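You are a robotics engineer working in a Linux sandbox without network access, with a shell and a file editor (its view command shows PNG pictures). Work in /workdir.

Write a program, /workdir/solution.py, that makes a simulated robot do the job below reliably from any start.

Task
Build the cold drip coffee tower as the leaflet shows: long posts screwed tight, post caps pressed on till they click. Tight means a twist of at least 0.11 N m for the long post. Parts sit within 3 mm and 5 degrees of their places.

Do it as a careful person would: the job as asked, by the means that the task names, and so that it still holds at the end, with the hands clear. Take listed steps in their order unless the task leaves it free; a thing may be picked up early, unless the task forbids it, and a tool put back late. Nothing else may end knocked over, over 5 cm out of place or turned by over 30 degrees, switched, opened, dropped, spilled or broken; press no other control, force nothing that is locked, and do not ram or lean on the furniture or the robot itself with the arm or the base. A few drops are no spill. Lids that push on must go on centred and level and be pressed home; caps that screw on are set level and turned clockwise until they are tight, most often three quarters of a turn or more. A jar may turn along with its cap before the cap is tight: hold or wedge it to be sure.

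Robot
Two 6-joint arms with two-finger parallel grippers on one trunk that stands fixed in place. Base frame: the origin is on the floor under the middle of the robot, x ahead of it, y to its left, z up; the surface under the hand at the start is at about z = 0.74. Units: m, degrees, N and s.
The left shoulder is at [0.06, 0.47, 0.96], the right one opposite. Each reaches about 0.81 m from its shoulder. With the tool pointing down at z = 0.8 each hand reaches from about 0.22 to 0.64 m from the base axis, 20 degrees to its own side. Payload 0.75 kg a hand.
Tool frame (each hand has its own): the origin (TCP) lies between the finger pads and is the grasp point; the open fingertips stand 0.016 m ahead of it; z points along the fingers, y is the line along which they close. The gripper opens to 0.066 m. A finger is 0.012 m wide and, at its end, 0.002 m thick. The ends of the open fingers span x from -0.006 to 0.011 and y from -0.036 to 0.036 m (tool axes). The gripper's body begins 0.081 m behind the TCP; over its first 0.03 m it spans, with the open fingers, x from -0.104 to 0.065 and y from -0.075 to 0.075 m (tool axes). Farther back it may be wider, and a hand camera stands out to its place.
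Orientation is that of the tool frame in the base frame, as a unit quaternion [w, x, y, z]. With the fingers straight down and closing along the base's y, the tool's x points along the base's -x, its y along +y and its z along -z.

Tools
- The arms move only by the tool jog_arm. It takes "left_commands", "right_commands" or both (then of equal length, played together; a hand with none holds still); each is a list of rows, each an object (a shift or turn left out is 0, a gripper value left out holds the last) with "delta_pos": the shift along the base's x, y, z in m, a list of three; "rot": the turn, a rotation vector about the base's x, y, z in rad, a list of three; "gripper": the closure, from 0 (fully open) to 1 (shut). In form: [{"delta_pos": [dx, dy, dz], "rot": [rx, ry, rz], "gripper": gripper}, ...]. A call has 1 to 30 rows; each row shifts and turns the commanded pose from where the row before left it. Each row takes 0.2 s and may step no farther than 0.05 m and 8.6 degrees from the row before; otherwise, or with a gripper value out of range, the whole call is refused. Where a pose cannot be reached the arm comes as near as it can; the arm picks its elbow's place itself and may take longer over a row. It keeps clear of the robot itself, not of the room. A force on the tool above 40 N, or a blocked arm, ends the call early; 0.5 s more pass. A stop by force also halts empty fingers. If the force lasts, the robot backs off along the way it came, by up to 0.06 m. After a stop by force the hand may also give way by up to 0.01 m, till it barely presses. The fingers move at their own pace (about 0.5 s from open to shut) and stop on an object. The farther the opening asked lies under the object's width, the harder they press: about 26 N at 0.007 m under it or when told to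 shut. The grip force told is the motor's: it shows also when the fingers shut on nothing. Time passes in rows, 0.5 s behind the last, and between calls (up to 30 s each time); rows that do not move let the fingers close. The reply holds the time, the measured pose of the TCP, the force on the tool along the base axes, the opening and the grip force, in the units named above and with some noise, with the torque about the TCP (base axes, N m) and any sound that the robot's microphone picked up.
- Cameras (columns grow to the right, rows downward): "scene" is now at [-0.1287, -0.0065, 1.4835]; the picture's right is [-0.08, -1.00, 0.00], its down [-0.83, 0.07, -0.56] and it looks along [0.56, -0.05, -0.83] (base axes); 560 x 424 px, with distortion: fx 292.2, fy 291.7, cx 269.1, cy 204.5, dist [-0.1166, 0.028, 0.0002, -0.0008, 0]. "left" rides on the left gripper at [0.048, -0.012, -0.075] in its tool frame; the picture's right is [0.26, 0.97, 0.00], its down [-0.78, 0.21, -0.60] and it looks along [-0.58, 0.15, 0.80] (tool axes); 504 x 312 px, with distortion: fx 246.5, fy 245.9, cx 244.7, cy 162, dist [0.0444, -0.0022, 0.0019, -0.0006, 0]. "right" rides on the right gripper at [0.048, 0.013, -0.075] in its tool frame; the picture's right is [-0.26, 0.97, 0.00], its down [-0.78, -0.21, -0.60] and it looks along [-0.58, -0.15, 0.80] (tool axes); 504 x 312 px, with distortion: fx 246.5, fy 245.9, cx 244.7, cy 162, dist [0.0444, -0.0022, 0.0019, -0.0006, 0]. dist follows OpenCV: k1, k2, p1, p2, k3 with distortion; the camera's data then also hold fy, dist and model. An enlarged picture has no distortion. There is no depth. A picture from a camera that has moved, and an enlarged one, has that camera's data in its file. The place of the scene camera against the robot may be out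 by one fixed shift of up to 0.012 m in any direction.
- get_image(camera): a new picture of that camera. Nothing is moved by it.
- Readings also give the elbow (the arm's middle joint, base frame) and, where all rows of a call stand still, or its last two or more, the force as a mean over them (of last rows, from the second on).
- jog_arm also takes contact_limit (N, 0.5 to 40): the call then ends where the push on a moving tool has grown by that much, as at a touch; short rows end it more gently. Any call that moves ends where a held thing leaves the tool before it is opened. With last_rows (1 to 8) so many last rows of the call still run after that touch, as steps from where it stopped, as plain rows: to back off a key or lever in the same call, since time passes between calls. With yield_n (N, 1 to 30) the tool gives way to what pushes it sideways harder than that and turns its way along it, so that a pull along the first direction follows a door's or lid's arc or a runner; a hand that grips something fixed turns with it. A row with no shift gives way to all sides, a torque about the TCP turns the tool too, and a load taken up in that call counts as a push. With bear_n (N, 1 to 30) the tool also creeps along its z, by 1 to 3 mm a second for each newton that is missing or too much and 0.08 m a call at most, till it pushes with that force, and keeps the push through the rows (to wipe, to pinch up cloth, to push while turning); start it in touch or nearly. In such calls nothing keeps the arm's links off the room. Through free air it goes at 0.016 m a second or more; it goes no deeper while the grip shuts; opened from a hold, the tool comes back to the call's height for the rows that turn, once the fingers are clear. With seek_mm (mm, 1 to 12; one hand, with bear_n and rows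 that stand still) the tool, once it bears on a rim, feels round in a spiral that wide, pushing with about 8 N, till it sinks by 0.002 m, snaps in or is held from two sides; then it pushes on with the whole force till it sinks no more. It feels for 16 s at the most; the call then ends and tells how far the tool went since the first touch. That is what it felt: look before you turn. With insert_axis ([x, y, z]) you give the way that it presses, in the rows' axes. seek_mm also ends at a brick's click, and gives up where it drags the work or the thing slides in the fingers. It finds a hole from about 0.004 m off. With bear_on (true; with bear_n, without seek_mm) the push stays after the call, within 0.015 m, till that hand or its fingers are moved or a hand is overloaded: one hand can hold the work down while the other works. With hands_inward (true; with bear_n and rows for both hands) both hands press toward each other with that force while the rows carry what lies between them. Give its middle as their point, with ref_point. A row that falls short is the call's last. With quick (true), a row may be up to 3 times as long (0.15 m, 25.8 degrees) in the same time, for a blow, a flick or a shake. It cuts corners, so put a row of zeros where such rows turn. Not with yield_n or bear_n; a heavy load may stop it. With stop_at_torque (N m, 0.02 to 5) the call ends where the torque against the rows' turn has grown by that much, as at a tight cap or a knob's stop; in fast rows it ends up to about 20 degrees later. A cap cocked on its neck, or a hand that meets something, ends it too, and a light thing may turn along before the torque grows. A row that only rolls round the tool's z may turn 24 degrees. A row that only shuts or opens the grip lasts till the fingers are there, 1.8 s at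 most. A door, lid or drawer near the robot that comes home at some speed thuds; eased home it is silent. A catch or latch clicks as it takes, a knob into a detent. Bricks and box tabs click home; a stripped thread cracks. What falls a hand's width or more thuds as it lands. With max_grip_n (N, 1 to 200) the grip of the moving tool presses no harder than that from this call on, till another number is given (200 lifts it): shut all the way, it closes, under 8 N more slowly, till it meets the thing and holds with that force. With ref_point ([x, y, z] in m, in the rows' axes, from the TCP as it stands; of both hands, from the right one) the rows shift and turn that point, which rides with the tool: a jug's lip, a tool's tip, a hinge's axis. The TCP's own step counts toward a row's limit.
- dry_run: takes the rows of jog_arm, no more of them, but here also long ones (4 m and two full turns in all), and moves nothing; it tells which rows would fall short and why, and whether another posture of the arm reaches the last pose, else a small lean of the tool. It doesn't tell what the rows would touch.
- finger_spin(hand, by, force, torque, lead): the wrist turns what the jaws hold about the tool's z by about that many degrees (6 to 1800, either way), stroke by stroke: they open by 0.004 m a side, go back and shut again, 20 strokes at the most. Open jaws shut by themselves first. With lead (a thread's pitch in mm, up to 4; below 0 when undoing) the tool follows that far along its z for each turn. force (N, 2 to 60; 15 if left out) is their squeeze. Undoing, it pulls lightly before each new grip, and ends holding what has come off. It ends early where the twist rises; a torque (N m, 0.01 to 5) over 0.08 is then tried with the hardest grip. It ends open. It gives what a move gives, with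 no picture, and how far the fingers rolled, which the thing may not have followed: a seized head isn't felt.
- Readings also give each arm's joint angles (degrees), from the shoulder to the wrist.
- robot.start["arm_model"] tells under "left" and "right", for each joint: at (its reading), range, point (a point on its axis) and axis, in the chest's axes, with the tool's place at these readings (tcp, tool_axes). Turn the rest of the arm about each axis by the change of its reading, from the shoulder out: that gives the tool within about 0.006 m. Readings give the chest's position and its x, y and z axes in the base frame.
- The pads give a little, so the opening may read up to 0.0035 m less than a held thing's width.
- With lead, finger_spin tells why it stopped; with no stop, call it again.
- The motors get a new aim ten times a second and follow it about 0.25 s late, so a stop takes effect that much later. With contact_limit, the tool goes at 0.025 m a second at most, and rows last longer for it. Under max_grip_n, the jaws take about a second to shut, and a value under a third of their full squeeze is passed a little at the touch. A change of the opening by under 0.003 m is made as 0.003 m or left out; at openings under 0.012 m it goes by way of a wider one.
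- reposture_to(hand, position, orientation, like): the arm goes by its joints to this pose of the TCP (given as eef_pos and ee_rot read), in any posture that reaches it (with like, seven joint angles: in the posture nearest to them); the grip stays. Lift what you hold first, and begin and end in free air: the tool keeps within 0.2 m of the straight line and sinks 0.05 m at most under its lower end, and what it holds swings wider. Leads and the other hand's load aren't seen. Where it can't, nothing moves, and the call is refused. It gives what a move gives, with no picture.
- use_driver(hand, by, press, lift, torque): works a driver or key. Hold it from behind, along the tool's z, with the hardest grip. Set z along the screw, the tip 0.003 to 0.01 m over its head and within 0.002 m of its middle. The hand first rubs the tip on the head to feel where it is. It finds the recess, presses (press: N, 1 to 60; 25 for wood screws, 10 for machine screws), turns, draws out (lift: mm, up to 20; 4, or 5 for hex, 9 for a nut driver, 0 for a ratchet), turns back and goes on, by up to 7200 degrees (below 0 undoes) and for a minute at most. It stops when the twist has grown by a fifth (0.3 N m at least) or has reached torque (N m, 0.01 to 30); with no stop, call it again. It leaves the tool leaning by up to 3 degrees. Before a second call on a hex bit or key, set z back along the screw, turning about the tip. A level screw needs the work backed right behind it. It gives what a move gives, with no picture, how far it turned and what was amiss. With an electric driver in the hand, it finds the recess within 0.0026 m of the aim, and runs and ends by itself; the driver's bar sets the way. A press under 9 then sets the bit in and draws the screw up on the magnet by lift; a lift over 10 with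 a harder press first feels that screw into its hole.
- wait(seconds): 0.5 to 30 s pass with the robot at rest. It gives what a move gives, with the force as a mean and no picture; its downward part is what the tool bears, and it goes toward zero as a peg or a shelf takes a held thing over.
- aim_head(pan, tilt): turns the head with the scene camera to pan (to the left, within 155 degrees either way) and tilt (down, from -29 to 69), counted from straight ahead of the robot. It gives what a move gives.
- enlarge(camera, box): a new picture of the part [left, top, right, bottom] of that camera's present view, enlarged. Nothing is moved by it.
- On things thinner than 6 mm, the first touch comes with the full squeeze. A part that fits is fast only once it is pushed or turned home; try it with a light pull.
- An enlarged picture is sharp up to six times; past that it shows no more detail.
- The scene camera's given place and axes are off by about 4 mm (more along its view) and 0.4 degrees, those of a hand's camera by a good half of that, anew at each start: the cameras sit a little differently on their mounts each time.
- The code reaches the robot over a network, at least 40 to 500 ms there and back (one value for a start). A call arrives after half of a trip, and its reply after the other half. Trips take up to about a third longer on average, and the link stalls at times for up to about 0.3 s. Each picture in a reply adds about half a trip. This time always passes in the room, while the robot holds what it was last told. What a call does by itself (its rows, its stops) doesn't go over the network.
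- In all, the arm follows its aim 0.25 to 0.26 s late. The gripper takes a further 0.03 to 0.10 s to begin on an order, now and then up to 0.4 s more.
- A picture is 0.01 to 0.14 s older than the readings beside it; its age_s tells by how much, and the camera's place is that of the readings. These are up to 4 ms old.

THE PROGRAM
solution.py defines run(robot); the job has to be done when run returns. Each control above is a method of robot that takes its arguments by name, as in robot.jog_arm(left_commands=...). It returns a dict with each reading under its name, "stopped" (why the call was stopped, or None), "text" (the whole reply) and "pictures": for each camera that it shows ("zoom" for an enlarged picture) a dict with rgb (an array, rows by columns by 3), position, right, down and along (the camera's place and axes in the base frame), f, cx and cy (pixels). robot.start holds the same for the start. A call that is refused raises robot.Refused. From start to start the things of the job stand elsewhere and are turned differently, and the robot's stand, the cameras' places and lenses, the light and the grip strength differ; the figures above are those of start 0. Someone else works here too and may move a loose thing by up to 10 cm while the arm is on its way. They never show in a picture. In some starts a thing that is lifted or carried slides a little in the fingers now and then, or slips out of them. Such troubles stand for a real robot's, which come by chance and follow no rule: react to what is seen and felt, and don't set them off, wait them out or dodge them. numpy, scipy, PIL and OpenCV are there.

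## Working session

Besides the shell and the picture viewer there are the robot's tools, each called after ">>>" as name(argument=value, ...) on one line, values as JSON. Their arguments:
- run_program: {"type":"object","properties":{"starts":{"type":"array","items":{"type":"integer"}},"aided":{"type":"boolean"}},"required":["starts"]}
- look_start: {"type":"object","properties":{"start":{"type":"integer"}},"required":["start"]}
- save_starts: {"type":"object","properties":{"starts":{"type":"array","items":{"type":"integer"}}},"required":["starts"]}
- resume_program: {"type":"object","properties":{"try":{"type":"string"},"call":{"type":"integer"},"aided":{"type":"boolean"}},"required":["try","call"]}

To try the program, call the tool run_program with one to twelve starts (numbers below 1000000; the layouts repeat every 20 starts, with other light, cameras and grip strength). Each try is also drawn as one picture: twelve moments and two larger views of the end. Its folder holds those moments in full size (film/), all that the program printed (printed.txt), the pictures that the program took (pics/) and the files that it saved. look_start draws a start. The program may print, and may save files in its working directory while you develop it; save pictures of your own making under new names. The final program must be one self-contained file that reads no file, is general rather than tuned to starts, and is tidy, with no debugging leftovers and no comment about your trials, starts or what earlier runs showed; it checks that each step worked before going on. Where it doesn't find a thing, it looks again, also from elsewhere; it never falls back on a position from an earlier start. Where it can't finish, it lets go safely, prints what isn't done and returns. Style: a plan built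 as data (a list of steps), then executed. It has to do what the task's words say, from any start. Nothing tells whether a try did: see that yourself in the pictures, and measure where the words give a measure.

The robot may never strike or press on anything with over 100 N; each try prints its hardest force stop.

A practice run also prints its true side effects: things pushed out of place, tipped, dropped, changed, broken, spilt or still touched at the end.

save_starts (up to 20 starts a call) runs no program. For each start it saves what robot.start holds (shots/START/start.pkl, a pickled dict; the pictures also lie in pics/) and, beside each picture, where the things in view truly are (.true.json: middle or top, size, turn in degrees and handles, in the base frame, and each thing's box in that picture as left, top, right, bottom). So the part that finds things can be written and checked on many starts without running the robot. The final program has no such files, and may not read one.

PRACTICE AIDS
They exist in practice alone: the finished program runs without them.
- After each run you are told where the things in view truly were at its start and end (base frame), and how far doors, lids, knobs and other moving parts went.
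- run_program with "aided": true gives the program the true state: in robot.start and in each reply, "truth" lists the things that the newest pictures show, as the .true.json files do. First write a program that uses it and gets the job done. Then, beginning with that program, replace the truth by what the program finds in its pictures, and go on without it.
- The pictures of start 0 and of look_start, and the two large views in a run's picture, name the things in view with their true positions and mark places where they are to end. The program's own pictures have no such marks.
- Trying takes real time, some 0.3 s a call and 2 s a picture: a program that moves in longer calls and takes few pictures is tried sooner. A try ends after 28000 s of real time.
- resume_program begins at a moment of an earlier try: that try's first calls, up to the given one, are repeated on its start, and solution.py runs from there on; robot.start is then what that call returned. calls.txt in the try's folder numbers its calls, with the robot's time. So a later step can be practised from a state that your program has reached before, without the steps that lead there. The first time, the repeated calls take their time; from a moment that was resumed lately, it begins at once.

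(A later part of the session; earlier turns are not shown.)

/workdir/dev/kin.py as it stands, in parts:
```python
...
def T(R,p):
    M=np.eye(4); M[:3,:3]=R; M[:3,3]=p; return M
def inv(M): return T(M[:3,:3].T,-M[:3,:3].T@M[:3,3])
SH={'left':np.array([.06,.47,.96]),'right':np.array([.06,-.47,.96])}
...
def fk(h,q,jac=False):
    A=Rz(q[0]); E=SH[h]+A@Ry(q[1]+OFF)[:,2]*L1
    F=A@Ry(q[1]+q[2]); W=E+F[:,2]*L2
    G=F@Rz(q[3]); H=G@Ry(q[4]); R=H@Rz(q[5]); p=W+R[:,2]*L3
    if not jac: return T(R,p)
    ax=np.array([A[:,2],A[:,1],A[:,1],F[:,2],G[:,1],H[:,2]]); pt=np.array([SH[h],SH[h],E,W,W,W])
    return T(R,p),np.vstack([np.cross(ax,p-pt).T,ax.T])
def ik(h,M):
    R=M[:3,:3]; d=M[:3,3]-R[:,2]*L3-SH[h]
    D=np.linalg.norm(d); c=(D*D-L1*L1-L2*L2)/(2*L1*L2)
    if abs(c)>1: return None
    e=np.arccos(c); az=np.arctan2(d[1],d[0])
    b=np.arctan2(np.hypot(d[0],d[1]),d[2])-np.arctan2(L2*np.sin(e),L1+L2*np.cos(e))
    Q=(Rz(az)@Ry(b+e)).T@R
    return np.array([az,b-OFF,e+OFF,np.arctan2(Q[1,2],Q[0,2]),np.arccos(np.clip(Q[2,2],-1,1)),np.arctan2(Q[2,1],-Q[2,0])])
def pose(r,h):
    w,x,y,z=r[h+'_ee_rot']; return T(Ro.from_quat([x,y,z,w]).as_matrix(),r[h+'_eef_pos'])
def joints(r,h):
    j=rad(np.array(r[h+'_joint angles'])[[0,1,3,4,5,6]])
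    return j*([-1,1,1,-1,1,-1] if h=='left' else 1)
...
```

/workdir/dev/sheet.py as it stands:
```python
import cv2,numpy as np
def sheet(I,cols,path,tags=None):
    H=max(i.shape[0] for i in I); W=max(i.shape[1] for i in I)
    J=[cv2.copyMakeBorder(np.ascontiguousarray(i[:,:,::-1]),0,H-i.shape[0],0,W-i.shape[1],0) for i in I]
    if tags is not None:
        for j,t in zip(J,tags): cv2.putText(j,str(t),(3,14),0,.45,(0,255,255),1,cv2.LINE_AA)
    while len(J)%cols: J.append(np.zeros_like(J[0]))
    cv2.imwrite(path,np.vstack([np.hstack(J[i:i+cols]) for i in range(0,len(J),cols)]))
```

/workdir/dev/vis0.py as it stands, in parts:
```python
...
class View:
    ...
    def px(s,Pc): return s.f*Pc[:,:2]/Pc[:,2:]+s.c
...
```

```bash
cd /workdir; cat > /tmp/t.py <<'E'
import sys; sys.path.insert(0,'dev')
from kin import *
np.set_printoptions(precision=2)
for run in ['007_start3','007_start6']:
    d=pickle.load(open(f'runs/{run}/data.pkl','rb'))
    for h in SH:
        L=[l for l in d['log'] if l[0]==h]
        X=[];Y=[];Q=[]
        for _,C,r in L:
            qc=ik(h,C); q=ik(h,pose(r,h)); J=fk(h,q,True)[1]
            F=r.get(h+'_mean force') or r[h+'_wrist_force']
            X.append(deg(qc-q)); Y.append(J.T@np.r_[F,r[h+'_torque']]); Q.append(q)
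        X=np.array(X);Y=np.array(Y);Q=np.array(Q)
        if run=='007_start6' and h=='right':
            for x,y,q in list(zip(X,Y,Q))[:57]: print(deg(q),x,y)
        n=len(X)//3
        for k in range(3):
            s=slice(k*n+1,(k+1)*n)
            out=[]
            for j in range(6):
                a,b=np.polyfit(X[s,j],Y[s,j],1); out.append('%.2f/deg x0 %.2f res %.3f'%(a,-b/a,np.std(Y[s,j]-a*X[s,j]-b)/abs(a)))
            print(run,h,k,' | '.join(out))
E
python3 /tmp/t.py
```

```text
007_start3 left 0 -0.15/deg x0 -0.49 res 0.894 | 0.68/deg x0 0.11 res 0.314 | -5.37/deg x0 0.37 res 0.249 | -0.63/deg x0 0.99 res 0.195 | 2.54/deg x0 -0.80 res 0.318 | -0.15/deg x0 -1.01 res 0.422
007_start3 left 1 -0.74/deg x0 -0.57 res 0.398 | -3.46/deg x0 0.11 res 0.185 | -3.39/deg x0 0.07 res 0.242 | -0.03/deg x0 2.03 res 2.034 | 0.29/deg x0 -0.55 res 1.005 | 0.04/deg x0 -1.74 res 1.446
007_start3 left 2 -0.11/deg x0 -1.35 res 1.285 | 1.07/deg x0 1.45 res 0.256 | -5.59/deg x0 0.39 res 0.122 | -0.57/deg x0 1.08 res 0.337 | 1.77/deg x0 -1.65 res 0.301 | -0.12/deg x0 -1.54 res 0.339
007_start3 right 0 -0.16/deg x0 0.40 res 1.675 | 0.61/deg x0 -1.36 res 0.765 | -4.91/deg x0 -0.35 res 0.413 | -0.58/deg x0 -0.98 res 0.240 | 3.35/deg x0 -0.22 res 0.513 | -0.00/deg x0 8.33 res 33.988
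007_start3 right 1 -0.63/deg x0 0.61 res 0.328 | -3.24/deg x0 0.02 res 0.211 | -3.89/deg x0 0.14 res 0.304 | 0.24/deg x0 -1.63 res 0.479 | 0.06/deg x0 -0.56 res 7.010 | 0.01/deg x0 2.92 res 8.614
007_start3 right 2 -0.23/deg x0 0.75 res 0.601 | 0.62/deg x0 0.06 res 0.350 | -4.97/deg x0 0.27 res 0.170 | -1.01/deg x0 -0.59 res 0.158 | 1.91/deg x0 -0.47 res 0.301 | -0.02/deg x0 0.35 res 1.122
007_start6 left 0 -0.46/deg x0 -0.57 res 0.319 | 1.04/deg x0 0.16 res 0.257 | -8.38/deg x0 0.38 res 0.116 | -0.81/deg x0 0.98 res 0.161 | 5.34/deg x0 -1.01 res 0.192 | -0.16/deg x0 -0.83 res 0.245
007_start6 left 1 -0.80/deg x0 -0.52 res 0.346 | -3.35/deg x0 -0.16 res 0.164 | -3.86/deg x0 0.46 res 0.197 | -0.12/deg x0 1.81 res 0.569 | -0.11/deg x0 -2.86 res 2.621 | 0.07/deg x0 -1.67 res 0.848
007_start6 left 2 -0.06/deg x0 -0.31 res 2.601 | 1.50/deg x0 1.30 res 0.280 | -7.27/deg x0 0.51 res 0.096 | -0.77/deg x0 0.94 res 0.177 | 2.44/deg x0 -1.74 res 0.222 | -0.07/deg x0 -0.96 res 0.680
[ 38.17  12.38 103.13   0.69  64.17  -2.11] [ 0.06  0.98 -0.07 -0.69 -0.58  0.34] [ 0.19 -1.66 -1.38 -0.    0.06 -0.03]
[ 39.99  14.82 101.53   2.55  65.99  -0.15] [ 0.24  0.54 -0.47 -0.55 -0.4   0.38] [ 0.24  0.66  3.63 -0.14  1.89 -0.04]
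[ 39.8   14.75 101.64   2.69  65.66  -0.66] [ 0.03  0.2  -0.18 -1.09 -0.47  0.49] [ 0.06 -0.43 -0.75  0.14  0.    0.03]
[ 39.36  14.75 101.96   2.32  65.1   -0.92] [ 0.07 -0.2  -0.1  -1.12 -0.31  0.35] [-0.08 -0.35 -3.2   0.21 -1.71  0.09]
[ 38.71  14.74 102.18   1.89  64.92  -1.89] [ 0.32 -0.59  0.08 -1.09 -0.53  0.92] [-0.02  0.35 -3.26  0.2  -2.21  0.08]
[ 38.44  14.33 102.62   1.24  64.62  -2.09] [ 0.19 -0.57  0.04 -0.84 -0.63  0.72] [-0.12 -0.15 -4.05  0.09 -2.4   0.04]
[ 37.8   14.08 102.96   1.11  64.21  -2.68] [ 0.43 -0.73  0.1  -1.11 -0.62  0.91] [ 0.28  0.24 -4.17  0.27 -2.62  0.06]
[ 37.44  13.56 103.31   0.55  63.94  -3.04] [ 0.39 -0.61  0.14 -0.95 -0.75  0.87] [-0.    0.1  -4.16 -0.12 -2.54 -0.04]
[ 37.06  12.96 103.97   0.32  63.22  -3.32] [ 0.37 -0.41 -0.12 -1.12 -0.43  0.75] [ 0.16  0.43 -3.86  0.22 -2.5   0.08]
[ 36.63  12.88 103.98  -0.09  63.28  -4.04] [ 0.4  -0.73  0.28 -1.11 -0.89  1.07] [ 0.35  0.22 -4.1   0.29 -2.63  0.08]
[ 36.24  12.28 104.8   -0.34  62.29  -4.31] [ 0.39 -0.53 -0.14 -1.26 -0.3   0.94] [ 0.39 -0.18 -4.47  0.3  -2.61  0.08]
[ 36.    12.03 104.94  -1.1   62.12  -4.46] [ 0.23 -0.68  0.12 -0.9  -0.53  0.69] [-0.1   0.28 -3.82  0.04 -2.39  0.03]
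[ 36.2   12.   104.96  -1.1   62.13  -4.15] [ 0.43 -0.25 -0.3  -0.5  -0.14  0.78] [ 0.2   0.99 -0.31  0.08 -0.95 -0.  ]
[ 36.55  12.01 104.81  -0.59  62.62  -3.57] [ 0.48  0.14 -0.55 -0.61 -0.23  0.6 ] [-0.15  1.16  3.38 -0.18  1.43 -0.06]
[ 36.91  12.01 104.72  -0.19  62.72  -3.39] [ 0.52  0.54 -0.86 -0.61  0.07  0.82] [ 0.09  1.15  3.47 -0.09  1.54 -0.08]
[ 37.17  12.11 104.36   0.38  63.06  -3.34] [ 0.66  0.84 -0.9  -0.78  0.13  1.17] [-0.26  0.44  3.43 -0.26  1.87 -0.06]
[ 37.72  12.68 103.87   0.69  63.49  -2.47] [ 0.51  0.67 -0.82 -0.69  0.1   0.7 ] [ 0.06  0.7   3.53 -0.13  1.78 -0.07]
[ 38.26  13.15 103.43   0.88  64.01  -2.12] [ 0.38  0.6  -0.77 -0.48 -0.02  0.75] [ 0.    0.99  4.14 -0.15  2.13 -0.05]
[ 38.44  13.45 102.95   1.49  64.72  -1.97] [ 0.59  0.7  -0.7  -0.69 -0.33  1.  ] [-0.32  0.81  3.89 -0.37  1.95 -0.08]
[ 38.82  13.7  102.81   1.98  64.82  -1.3 ] [ 0.61  0.85 -0.95 -0.78 -0.03  0.73] [-0.08  0.8   3.6  -0.01  1.76  0.01]
[ 39.32  14.18 102.22   2.15  65.35  -0.87] [ 0.51  0.77 -0.76 -0.55 -0.16  0.7 ] [ 0.27  0.86  3.6  -0.12  1.78 -0.09]
[ 39.75  14.67 101.89   2.5   65.68  -0.58] [ 0.48  0.68 -0.83 -0.5  -0.09  0.81] [-0.16  0.84  3.91 -0.29  1.97 -0.04]
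[ 37.83  14.33 102.83   1.    64.11  -2.23] [ 0.4  -0.98  0.22 -1.   -0.52  0.47] [ 0.03  0.39 -3.7   0.16 -2.4   0.05]
[ 35.82  12.23 104.84  -0.93  62.09  -4.6 ] [ 0.41 -0.88  0.22 -1.07 -0.5   0.83] [ 0.05 -0.01 -4.16  0.16 -2.5   0.05]
[ 35.82  12.2  104.86  -0.93  62.1   -4.61] [ 0.41 -0.85  0.2  -1.07 -0.51  0.84] [ 0.02  0.15 -3.88  0.08 -2.36  0.06]
[ 35.82  12.18 104.89  -0.93  62.09  -4.61] [ 0.41 -0.83  0.16 -1.07 -0.5   0.84] [ 0.12  0.08 -3.87  0.16 -2.36  0.06]
[ 35.8   12.17 104.91  -0.93  62.08  -4.62] [ 0.43 -0.82  0.15 -1.07 -0.49  0.85] [ 0.11  0.29 -3.47  0.18 -2.18  0.09]
[ 35.8   12.14 104.94  -0.93  62.07  -4.62] [ 0.43 -0.79  0.12 -1.07 -0.48  0.86] [ 0.14  0.11 -3.51  0.17 -2.17  0.06]
[ 35.76  12.05 105.05  -0.84  61.91  -4.71] [ 0.47 -0.7   0.   -1.16 -0.32  0.94] [ 0.05  0.32 -3.2   0.13 -2.03  0.07]
[ 30.09  -6.63 114.89   8.21  43.65 -14.91] [ 0.51 -0.73  0.36 -1.29 -1.01  1.64] [ 0.33  0.23 -3.37  0.18 -1.89 -0.07]
[ 31.92  -8.44 113.75   6.39  45.02 -12.77] [ 0.67 -0.91 -0.5  -1.46 -0.37  1.51] [-0.12  2.72  2.23 -0.04  0.14  0.06]
[ 31.75  -8.48 113.74   6.79  44.62 -13.33] [ 0.44 -0.47 -0.08 -1.46 -0.37  1.66] [ 0.2   0.3  -1.59  0.   -0.8  -0.08]
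[ 31.22  -8.49 113.97   7.54  44.25 -13.95] [ 0.57 -0.06  0.08 -1.81 -0.41  1.89] [ 0.32 -1.24 -2.49  0.15 -0.82 -0.03]
[ 31.03  -8.51 114.4    7.61  43.75 -13.97] [ 0.36  0.35  0.05 -1.49 -0.3   1.51] [ 0.   -1.88 -1.81  0.11 -0.18  0.01]
[ 30.52  -8.27 114.86   8.14  43.44 -14.41] [ 0.48  0.51 -0.01 -1.61 -0.4   1.55] [ 0.86 -1.94 -2.24  0.28 -0.38 -0.07]
[ 30.11  -7.78 115.13   8.58  43.21 -15.07] [ 0.48  0.42  0.13 -1.65 -0.57  1.81] [ 0.31 -1.96 -2.24  0.11 -0.41 -0.07]
[ 29.79  -7.34 115.29   8.67  43.13 -15.18] [ 0.4   0.38  0.37 -1.34 -0.88  1.51] [ 0.06 -1.77 -1.74  0.2  -0.16  0.05]
[ 29.39  -7.21 116.12   9.17  42.42 -15.6 ] [ 0.41  0.65 -0.06 -1.44 -0.58  1.53] [ 0.34 -1.98 -2.08  0.1  -0.3  -0.07]
[ 28.87  -6.88 116.61   9.68  41.88 -15.99] [ 0.53  0.73 -0.16 -1.56 -0.43  1.52] [ 0.65 -1.79 -1.94  0.2  -0.24 -0.08]
[ 28.6   -6.31 116.69   9.79  41.98 -16.15] [ 0.4   0.56  0.17 -1.27 -0.94  1.29] [-0.07 -1.83 -2.41  0.21 -0.57  0.05]
[ 27.97  -5.92 117.09  10.6   41.48 -16.98] [ 0.62  0.56  0.16 -1.68 -0.83  1.71] [ 0.57 -2.07 -2.21  0.22 -0.31 -0.06]
[ 27.98  -5.95 117.19  10.61  41.41 -16.98] [ 1.01  0.2  -0.34 -2.08 -0.37  2.11] [-0.18  0.24  0.69 -0.04  0.02  0.05]
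[ 28.72  -5.9  117.02   9.58  41.83 -16.04] [ 0.68 -0.26 -0.56 -1.45 -0.39  1.57] [-0.3   1.72  2.17 -0.12  0.47  0.07]
[ 29.    -5.87 116.38   9.33  42.52 -15.63] [ 0.8  -0.69 -0.32 -1.6  -0.68  1.56] [-0.37  2.71  2.96 -0.2   0.56  0.07]
[ 29.24  -6.3  116.25   9.31  42.69 -15.64] [ 0.96 -0.65 -0.6  -1.99 -0.45  1.97] [-0.44  1.84  0.6  -0.22 -0.21 -0.02]
[ 29.88  -6.49 115.45   8.38  43.54 -14.84] [ 0.72 -0.87 -0.19 -1.45 -0.9   1.57] [-0.25  2.62  1.92 -0.04 -0.01  0.1 ]
[ 30.16  -7.04 115.36   8.09  43.44 -14.56] [ 0.84 -0.71 -0.51 -1.56 -0.4   1.69] [-0.29  2.48  1.94 -0.3   0.06 -0.07]
[ 30.4   -7.37 114.96   8.2   43.91 -14.57] [ 1.   -0.78 -0.5  -2.07 -0.46  2.1 ] [-0.31  2.81  1.58 -0.12  0.02  0.03]
[ 30.88  -7.86 114.44   7.64  44.5  -14.  ] [ 0.91 -0.69 -0.39 -1.91 -0.66  1.93] [-0.11  1.71  0.29  0.03 -0.17  0.05]
[ 31.37  -8.14 114.15   6.83  44.75 -13.41] [ 0.82 -0.81 -0.49 -1.5  -0.51  1.74] [-0.22  2.79  2.26 -0.09  0.1   0.05]
[ 31.79  -8.67 113.79   6.37  45.21 -12.61] [ 0.81 -0.69 -0.54 -1.44 -0.57  1.35] [ 0.03  3.03  2.22 -0.03  0.02  0.02]
[ 30.02  -7.88 115.02   8.45  43.44 -15.07] [ 0.58  0.53  0.23 -1.52 -0.8   1.8 ] [ 0.2  -2.28 -2.44  0.07 -0.45 -0.07]
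[ 28.11  -5.7  116.7   10.3   41.63 -16.64] [ 0.49  0.35  0.56 -1.38 -0.99  1.37] [ 0.26 -2.07 -2.22  0.12 -0.39 -0.05]
[ 28.14  -5.68 116.76  10.3   41.55 -16.62] [ 0.46  0.33  0.5  -1.38 -0.91  1.36] [ 0.21 -1.89 -1.89  0.05 -0.22 -0.09]
[ 28.11  -5.65 116.79  10.33  41.5  -16.67] [ 0.49  0.3   0.47 -1.41 -0.86  1.41] [ 0.38 -1.78 -1.82  0.1  -0.22 -0.08]
[ 28.1   -5.66 116.84  10.35  41.46 -16.7 ] [ 0.49  0.31  0.42 -1.42 -0.82  1.43] [ 0.38 -1.61 -1.48  0.14 -0.07 -0.03]
[ 28.11  -5.66 116.88  10.35  41.42 -16.7 ] [ 0.48  0.31  0.37 -1.42 -0.77  1.43] [ 0.4  -1.55 -1.48  0.11 -0.13 -0.07]
007_start6 right 0 -0.16/deg x0 0.70 res 1.048 | 0.40/deg x0 -1.16 res 0.851 | -7.98/deg x0 -0.35 res 0.136 | -0.63/deg x0 -0.83 res 0.171 | 6.07/deg x0 -0.23 res 0.201 | 0.00/deg x0 -4.21 res 21.349
007_start6 right 1 -1.13/deg x0 0.71 res 0.219 | -3.50/deg x0 -0.07 res 0.169 | -4.10/deg x0 -0.17 res 0.270 | 0.22/deg x0 -1.74 res 0.599 | 0.14/deg x0 0.59 res 2.157 | 0.05/deg x0 1.88 res 1.164
007_start6 right 2 -0.44/deg x0 0.73 res 0.307 | 0.50/deg x0 -0.06 res 0.263 | -4.93/deg x0 0.35 res 0.151 | -0.93/deg x0 -0.42 res 0.177 | 2.41/deg x0 -0.44 res 0.198 | 0.03/deg x0 0.53 res 0.577
```

```bash
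cd /workdir; cat > /tmp/t.py <<'E'
import sys; sys.path.insert(0,'dev')
from kin import *
np.set_printoptions(precision=5)
for s in range(10):
    r=pickle.load(open(f'shots/{s}/start.pkl','rb'))
    print(s,r['chest position'],r['chest axes'][0],r['head pan, tilt'],r['pictures']['scene']['position'],r['pictures']['scene']['f'],r['right_ee_rot'],r['right_eef_pos'])
    for h in SH:
        p=r['pictures'][h]; C=T(np.array([p['right'],p['down'],p['along']]).T,p['position']); M=inv(pose(r,h))@C
        print('   ',h,M[:3,3],M[:3,2],round(p['f'],1),(fk(h,joints(r,h))-pose(r,h))[:3,3]*1000)
print(r['arm_model']['right']); print(r['text'][:1500])
d=pickle.load(open('runs/005_start0/data.pkl','rb'))
for p in d['pics'][:2]+d['pics'][32:35]:
    C=T(np.array([p['right'],p['down'],p['along']]).T,p['position']); print(p['cam'],p['f'],p['cx'],p['cy'],p['along'],(inv(pose(p['r'],p['cam']))@C)[:3,2:].T if p['cam']!='scene' else '')
E
python3 /tmp/t.py
```

```text
0 [-0.0001, 0.0001, 0.9601] [1.0, -0.0002, 0.0] [-4.8, 55.9] [-0.1287 -0.0065  1.4835] 292.2 [-0.005, -0.003, 1.0, -0.008] [0.3457, -0.0665, 0.9984]
    left [ 0.04738 -0.01134 -0.07495] [-0.57675  0.15349  0.8024 ] 246.5 [-0.13677  0.35857  0.29614]
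    right [ 0.04727  0.01258 -0.07514] [-0.57671 -0.15157  0.80267] 246.5 [ 0.02805  0.0482  -0.0029 ]
1 [0.0002, -0.0002, 0.9599] [1.0, 0.0, 0.0] [6.2, 58.0] [-0.1315  0.0082  1.4807] 255.7 [-0.004, -0.003, 1.0, -0.007] [0.3469, -0.0616, 0.9954]
    left [ 0.04725 -0.01164 -0.07486] [-0.57871  0.15436  0.80078] 246.5 [ 0.0998   0.30304 -0.27885]
    right [ 0.04693  0.01282 -0.07571] [-0.57759 -0.15271  0.80189] 246.5 [ 0.12595 -0.00339  0.53497]
2 [0.0001, -0.0001, 0.9602] [1.0, 0.0, 0.0] [0.6, 57.8] [-0.1309  0.0008  1.4809] 334.9 [-0.004, -0.002, 1.0, -0.006] [0.3444, -0.0741, 0.9862]
    left [ 0.04695 -0.01318 -0.07509] [-0.57725  0.15267  0.80224] 246.5 [-0.19472  0.02372 -0.05895]
    right [ 0.04775  0.01208 -0.07547] [-0.577   -0.15425  0.8021 ] 246.5 [ 0.08046 -0.00355 -0.02146]
3 [-0.0002, 0.0001, 0.9598] [1.0, -0.0002, 0.0] [-10.6, 47.7] [-0.1205 -0.0161  1.4955] 320.3 [-0.004, -0.002, 1.0, -0.006] [0.3046, -0.1793, 1.091]
    left [ 0.04746 -0.01393 -0.07493] [-0.57609  0.15477  0.8027 ] 246.5 [0.31758 0.18348 0.28596]
    right [ 0.04806  0.01238 -0.07597] [-0.57562 -0.15093  0.80367] 246.5 [ 0.1882  -0.00467  0.07336]
4 [-0.0001, 0.0, 0.9599] [1.0, 0.0, 0.0] [-3.1, 46.4] [-0.1179 -0.0049  1.4974] 300.8 [-0.006, -0.002, 1.0, -0.007] [0.396, -0.1282, 0.9638]
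    left [ 0.04845 -0.01184 -0.07494] [-0.57551  0.15334  0.80328] 246.5 [ 0.02527 -0.01052  0.30628]
    right [ 0.04736  0.01303 -0.07563] [-0.57712 -0.15303  0.80213] 246.5 [-0.02706  0.08855  0.06339]
5 [-0.0001, 0.0001, 0.9601] [1.0, -0.0002, 0.0] [2.3, 55.5] [-0.1279  0.0032  1.4841] 290.8 [-0.004, -0.003, 1.0, -0.007] [0.3435, -0.0765, 0.965]
    left [ 0.04656 -0.01158 -0.07496] [-0.57807  0.15244  0.80169] 246.5 [-0.47378  0.19906  0.18469]
    right [ 0.04723  0.01232 -0.0755 ] [-0.57759 -0.1523   0.80199] 246.5 [-0.49537  0.34262 -0.39822]
6 [0.0002, 0.0001, 0.96] [1.0, -0.0002, 0.0] [-6.9, 46.7] [-0.1186 -0.0107  1.497 ] 259.0 [-0.004, -0.001, 1.0, -0.006] [0.3023, -0.1838, 1.0936]
    left [ 0.04801 -0.01394 -0.07502] [-0.5755   0.15287  0.80341] 246.5 [-0.12537  0.14414 -0.33336]
    right [ 0.04838  0.01289 -0.07537] [-0.57821 -0.15312  0.80139] 246.5 [0.03914 0.03517 0.47366]
7 [0.0001, 0.0, 0.9601] [1.0, -0.0002, 0.0] [-15.5, 61.4] [-0.1382 -0.019   1.4763] 254.2 [-0.004, -0.002, 1.0, -0.006] [0.3326, -0.1169, 1.0396]
    left [ 0.04811 -0.01159 -0.07517] [-0.57692  0.15314  0.80235] 246.5 [-0.01755  0.00279  0.12057]
    right [ 0.04705  0.01288 -0.07568] [-0.5768  -0.15425  0.8022 ] 246.5 [ 0.38949  0.10712 -0.05873]
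8 [0.0001, 0.0002, 0.9601] [1.0, 0.0, 0.0] [-6.6, 46.4] [-0.1183 -0.0102  1.4975] 264.7 [-0.005, -0.002, 1.0, -0.007] [0.344, -0.0757, 0.9892]
    left [ 0.04837 -0.01325 -0.07495] [-0.57722  0.15261  0.80227] 246.5 [0.23664 0.26309 0.23409]
    right [ 0.0481   0.01283 -0.07551] [-0.57781 -0.15194  0.80195] 246.5 [ 0.24167 -0.1892   0.39835]
9 [0.0001, 0.0001, 0.96] [1.0, -0.0002, 0.0] [-0.1, 52.2] [-0.124  -0.0002  1.4887] 292.5 [-0.005, -0.002, 1.0, -0.007] [0.3358, -0.1059, 1.007]
    left [ 0.04789 -0.01424 -0.07507] [-0.57583  0.15304  0.80324] 246.5 [-0.11739  0.24566 -0.04149]
    right [ 0.04821  0.01263 -0.0756 ] [-0.57602 -0.15312  0.80298] 246.5 [-0.10562  0.43332 -0.13167]
{'at': [52.85, 20.45, 0.0, 72.11, 0.01, 88.45, 52.54], 'range': [[-175.0, 175.0], [-104.0, 70.0], [0.0, 0.0], [2.0, 178.0], [-175.0, 175.0], [-105.0, 126.0], [-175.0, 175.0]], 'point': [[0.06, -0.47, -0.0481], [0.06, -0.47, 0.0], [0.06, -0.47, 0.0], [0.157, -0.342, 0.2603], [0.2777, -0.1827, 0.2513], [0.338, -0.1031, 0.2469], [0.3369, -0.1045, 0.1421]], 'axis': [[0.0, 0.0, 1.0], [-0.7971, 0.6039, 0.0], [0.0, 0.0, 0.0], [-0.7971, 0.6039, 0.0], [0.6033, 0.7963, -0.0447], [-0.7971, 0.6039, 0.0001], [-0.0107, -0.0139, -0.9998]], 'slides': [False, False, False, False, False, False, False], 'tcp': [0.3359, -0.1059, 0.0471], 'tool_axes': [[-0.9999, -0.0045, 0.01], [-0.0046, 0.9999, -0.0139], [-0.0099, -0.0139, -0.9999]]}
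time_s: 0.0
left_eef_pos: [0.345, 0.2362, 1.0614]
left_ee_rot: [-0.005, 0.002, 1.0, 0.005]
left_wrist_force: [-0.7, 0.7, 0.1]
left_torque: [0.01, 0.04, 0.05]
left_finger_gap: 0.0659
left_grasp_force: 0.0
left_joint angles: [39.4, 2.3, 0.0, 87.0, -0.1, 91.6, 39.2]
left_elbow: [0.1151, 0.4253, 1.2572]
right_eef_pos: [0.3358, -0.1059, 1.007]
right_ee_rot: [-0.005, -0.002, 1.0, -0.007]
right_wrist_force: [-0.6, -0.2, -0.1]
right_torque: [0.05, -0.04, -0.01]
right_finger_gap: 0.0659
right_grasp_force: 0.1
right_joint angles: [52.9, 20.5, 0.0, 72.1, 0.0, 88.4, 52.5]
right_elbow: [0.1569, -0.3421, 1.2198]
chest position: [0.0001, 0.0001, 0.96]
chest axes: [[1.0, -0.0002, 0.0], [0.0002, 1.0, 0.0], [0.0, 0.0, 1.0]]
head pan, tilt: [-0.1, 52.2]
scene 1737.8 364.6 303.1 [ 0.5586 -0.0469 -0.8281] 
scene 1707.8 739.8 50.6 [ 0.5586 -0.0469 -0.8281] 
right 382.1 239.5 247.4 [ 0.7286  0.277  -0.6265] [[-0.57678 -0.15082  0.80291]
 [ 0.04742  0.01206 -0.07513]]
left 625.9 283.2 345.4 [ 0.3124 -0.0211 -0.9498] [[-0.57592  0.15354  0.80305]
 [ 0.04771 -0.01142 -0.07493]]
left 625.9 278.3 347.8 [ 0.7265 -0.2913 -0.6224] [[-0.57634  0.15398  0.8026 ]
 [ 0.04809 -0.01145 -0.07494]]
```

```bash
cd /workdir; cat > /tmp/v.py <<'E'
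import sys; sys.path.insert(0,'dev')
import pickle
from sheet import sheet
d=pickle.load(open('runs/005_start0/data.pkl','rb'))
import cv2
P=d['pics']
for i in range(14,32): print(i,P[i]['cam'],P[i]['f'],P[i]['r'][P[i]['cam']+'_finger_gap'])
for i in range(49,53): print(i,P[i]['cam'],P[i]['f'])
sheet([P[i]['rgb'] for i in (14,18,22,26,30,15)]+[p['rgb'] for p in P[49:52]],3,'pics/a.png')
E
python3 /tmp/v.py
```

```text
14 left 250.9 0.066
15 left 743.2 0.066
16 left 250.9 0.0561
17 left 250.9 0.046
18 left 250.9 0.033
19 left 250.9 0.02
20 left 250.9 0.0099
21 left 250.9 0.0
22 left 743.2 0.0
23 right 250.9 0.066
24 right 743.2 0.066
25 right 250.9 0.0561
26 right 250.9 0.046
27 right 250.9 0.033
28 right 250.9 0.02
29 right 250.9 0.0099
30 right 250.9 0.0
31 right 743.2 0.0
49 right 250.9
50 scene 820.7
51 right 250.9
52 scene 820.7
```

View /workdir/pics/a.png

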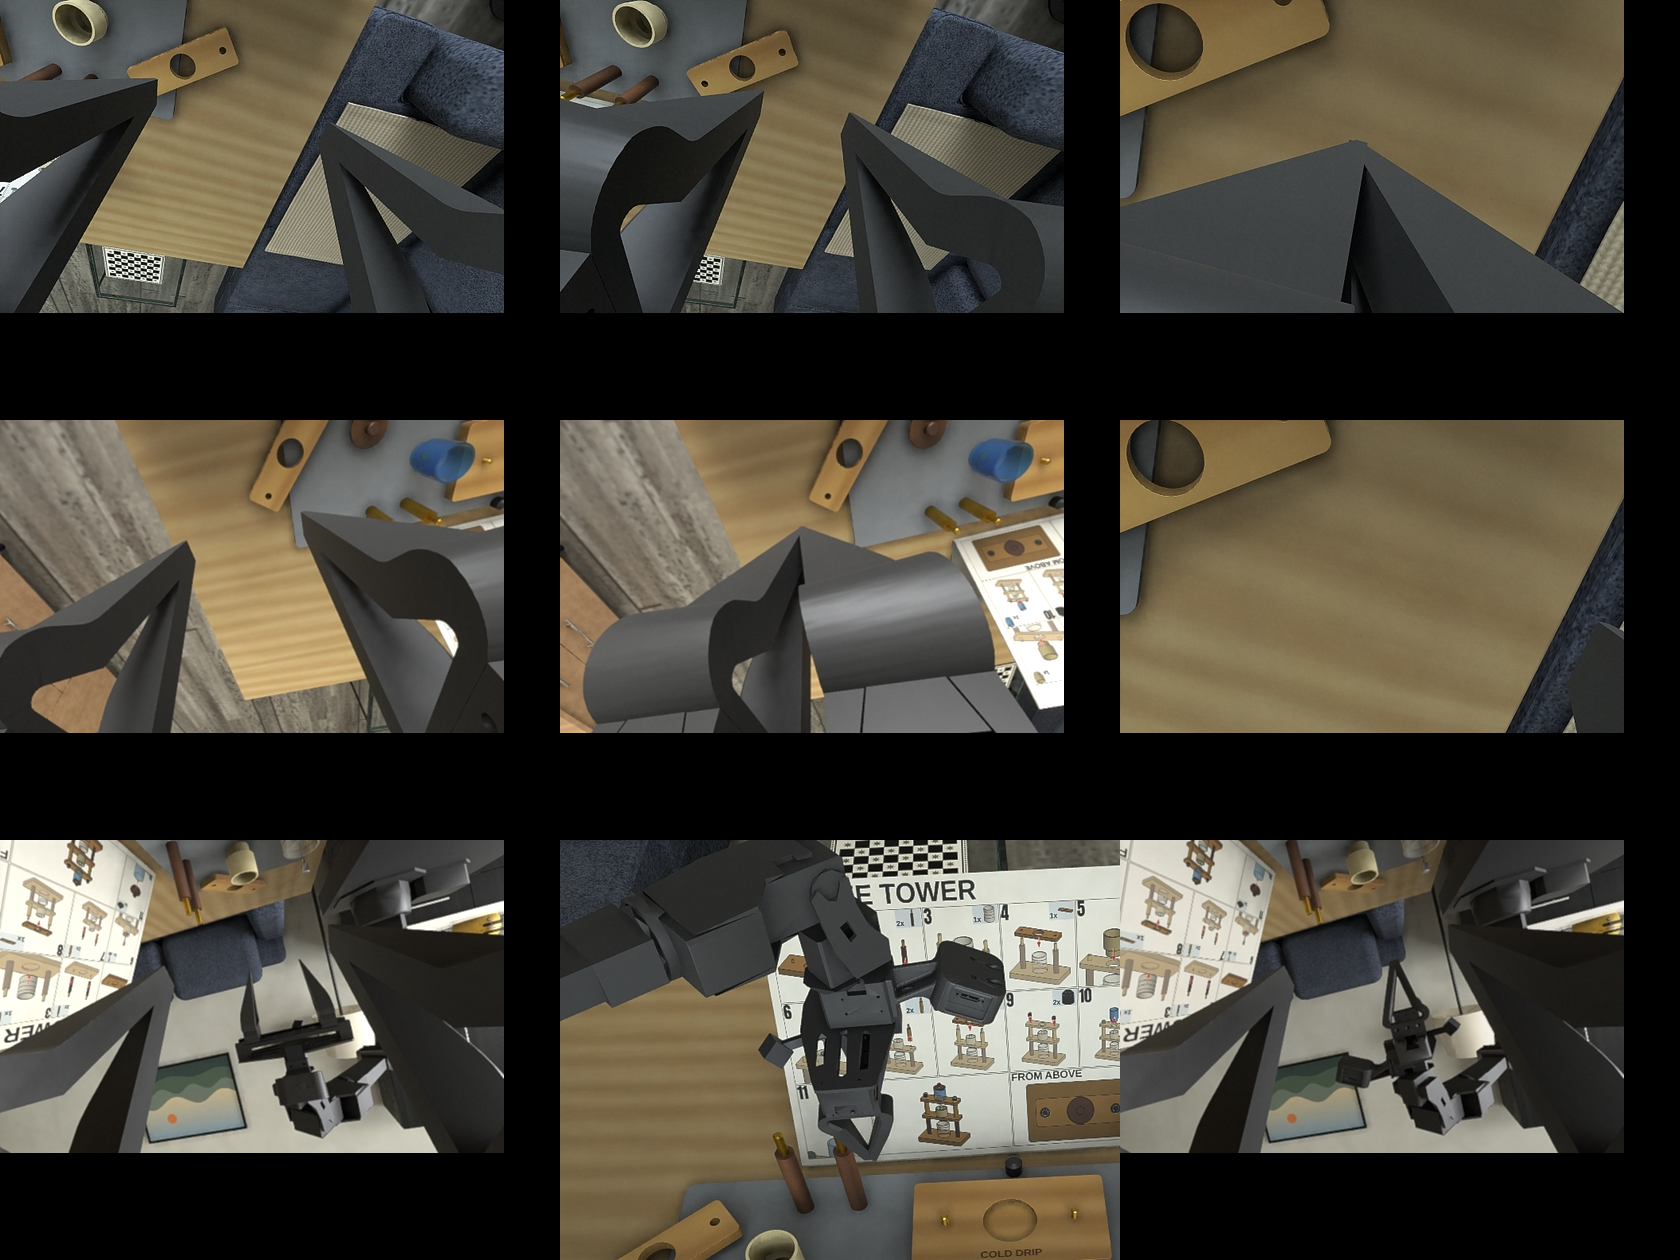

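```bash
cd /workdir; cat > /tmp/v.py <<'E'
import sys; sys.path.insert(0,'dev')
from vis0 import *
from sheet import sheet
d=pickle.load(open('runs/005_start0/data.pkl','rb'))
P=d['pics']; I=[]
SEC=[(16,6,0,2.5),(-20,13.5,0,10),(-38,19,0,15),(-46,23,-1,18),(-56,23,-1,20),(-70,20,-1,22)]
for i in (14,17,19,21,23,26,28,30):
    p=P[i]; h=p['cam']; v=View(p); M=inv(v.T)@pose(p['r'],h); g=p['r'][h+'_finger_gap']*500
    im=cv2.resize(np.clip(np.sqrt(v.rgb/255.)*255,0,255).astype(np.uint8),None,fx=1.6,fy=1.6)
    for s in(1,-1):
        for z,w,a,b in SEC:
            Q=np.array([[w,s*(g+a),z],[w,s*(g+b),z],[-w,s*(g+b),z],[-w,s*(g+a),z]])/1000
            Pc=Q@M[:3,:3].T+M[:3,3]
            cv2.polylines(im,[(v.px(Pc)*1.6).astype(np.int32)],True,(255,0,255),1)
    I.append(im)
sheet(I[:6],2,'pics/a.png')
E
python3 /tmp/v.py
```

```text
(no output)
```

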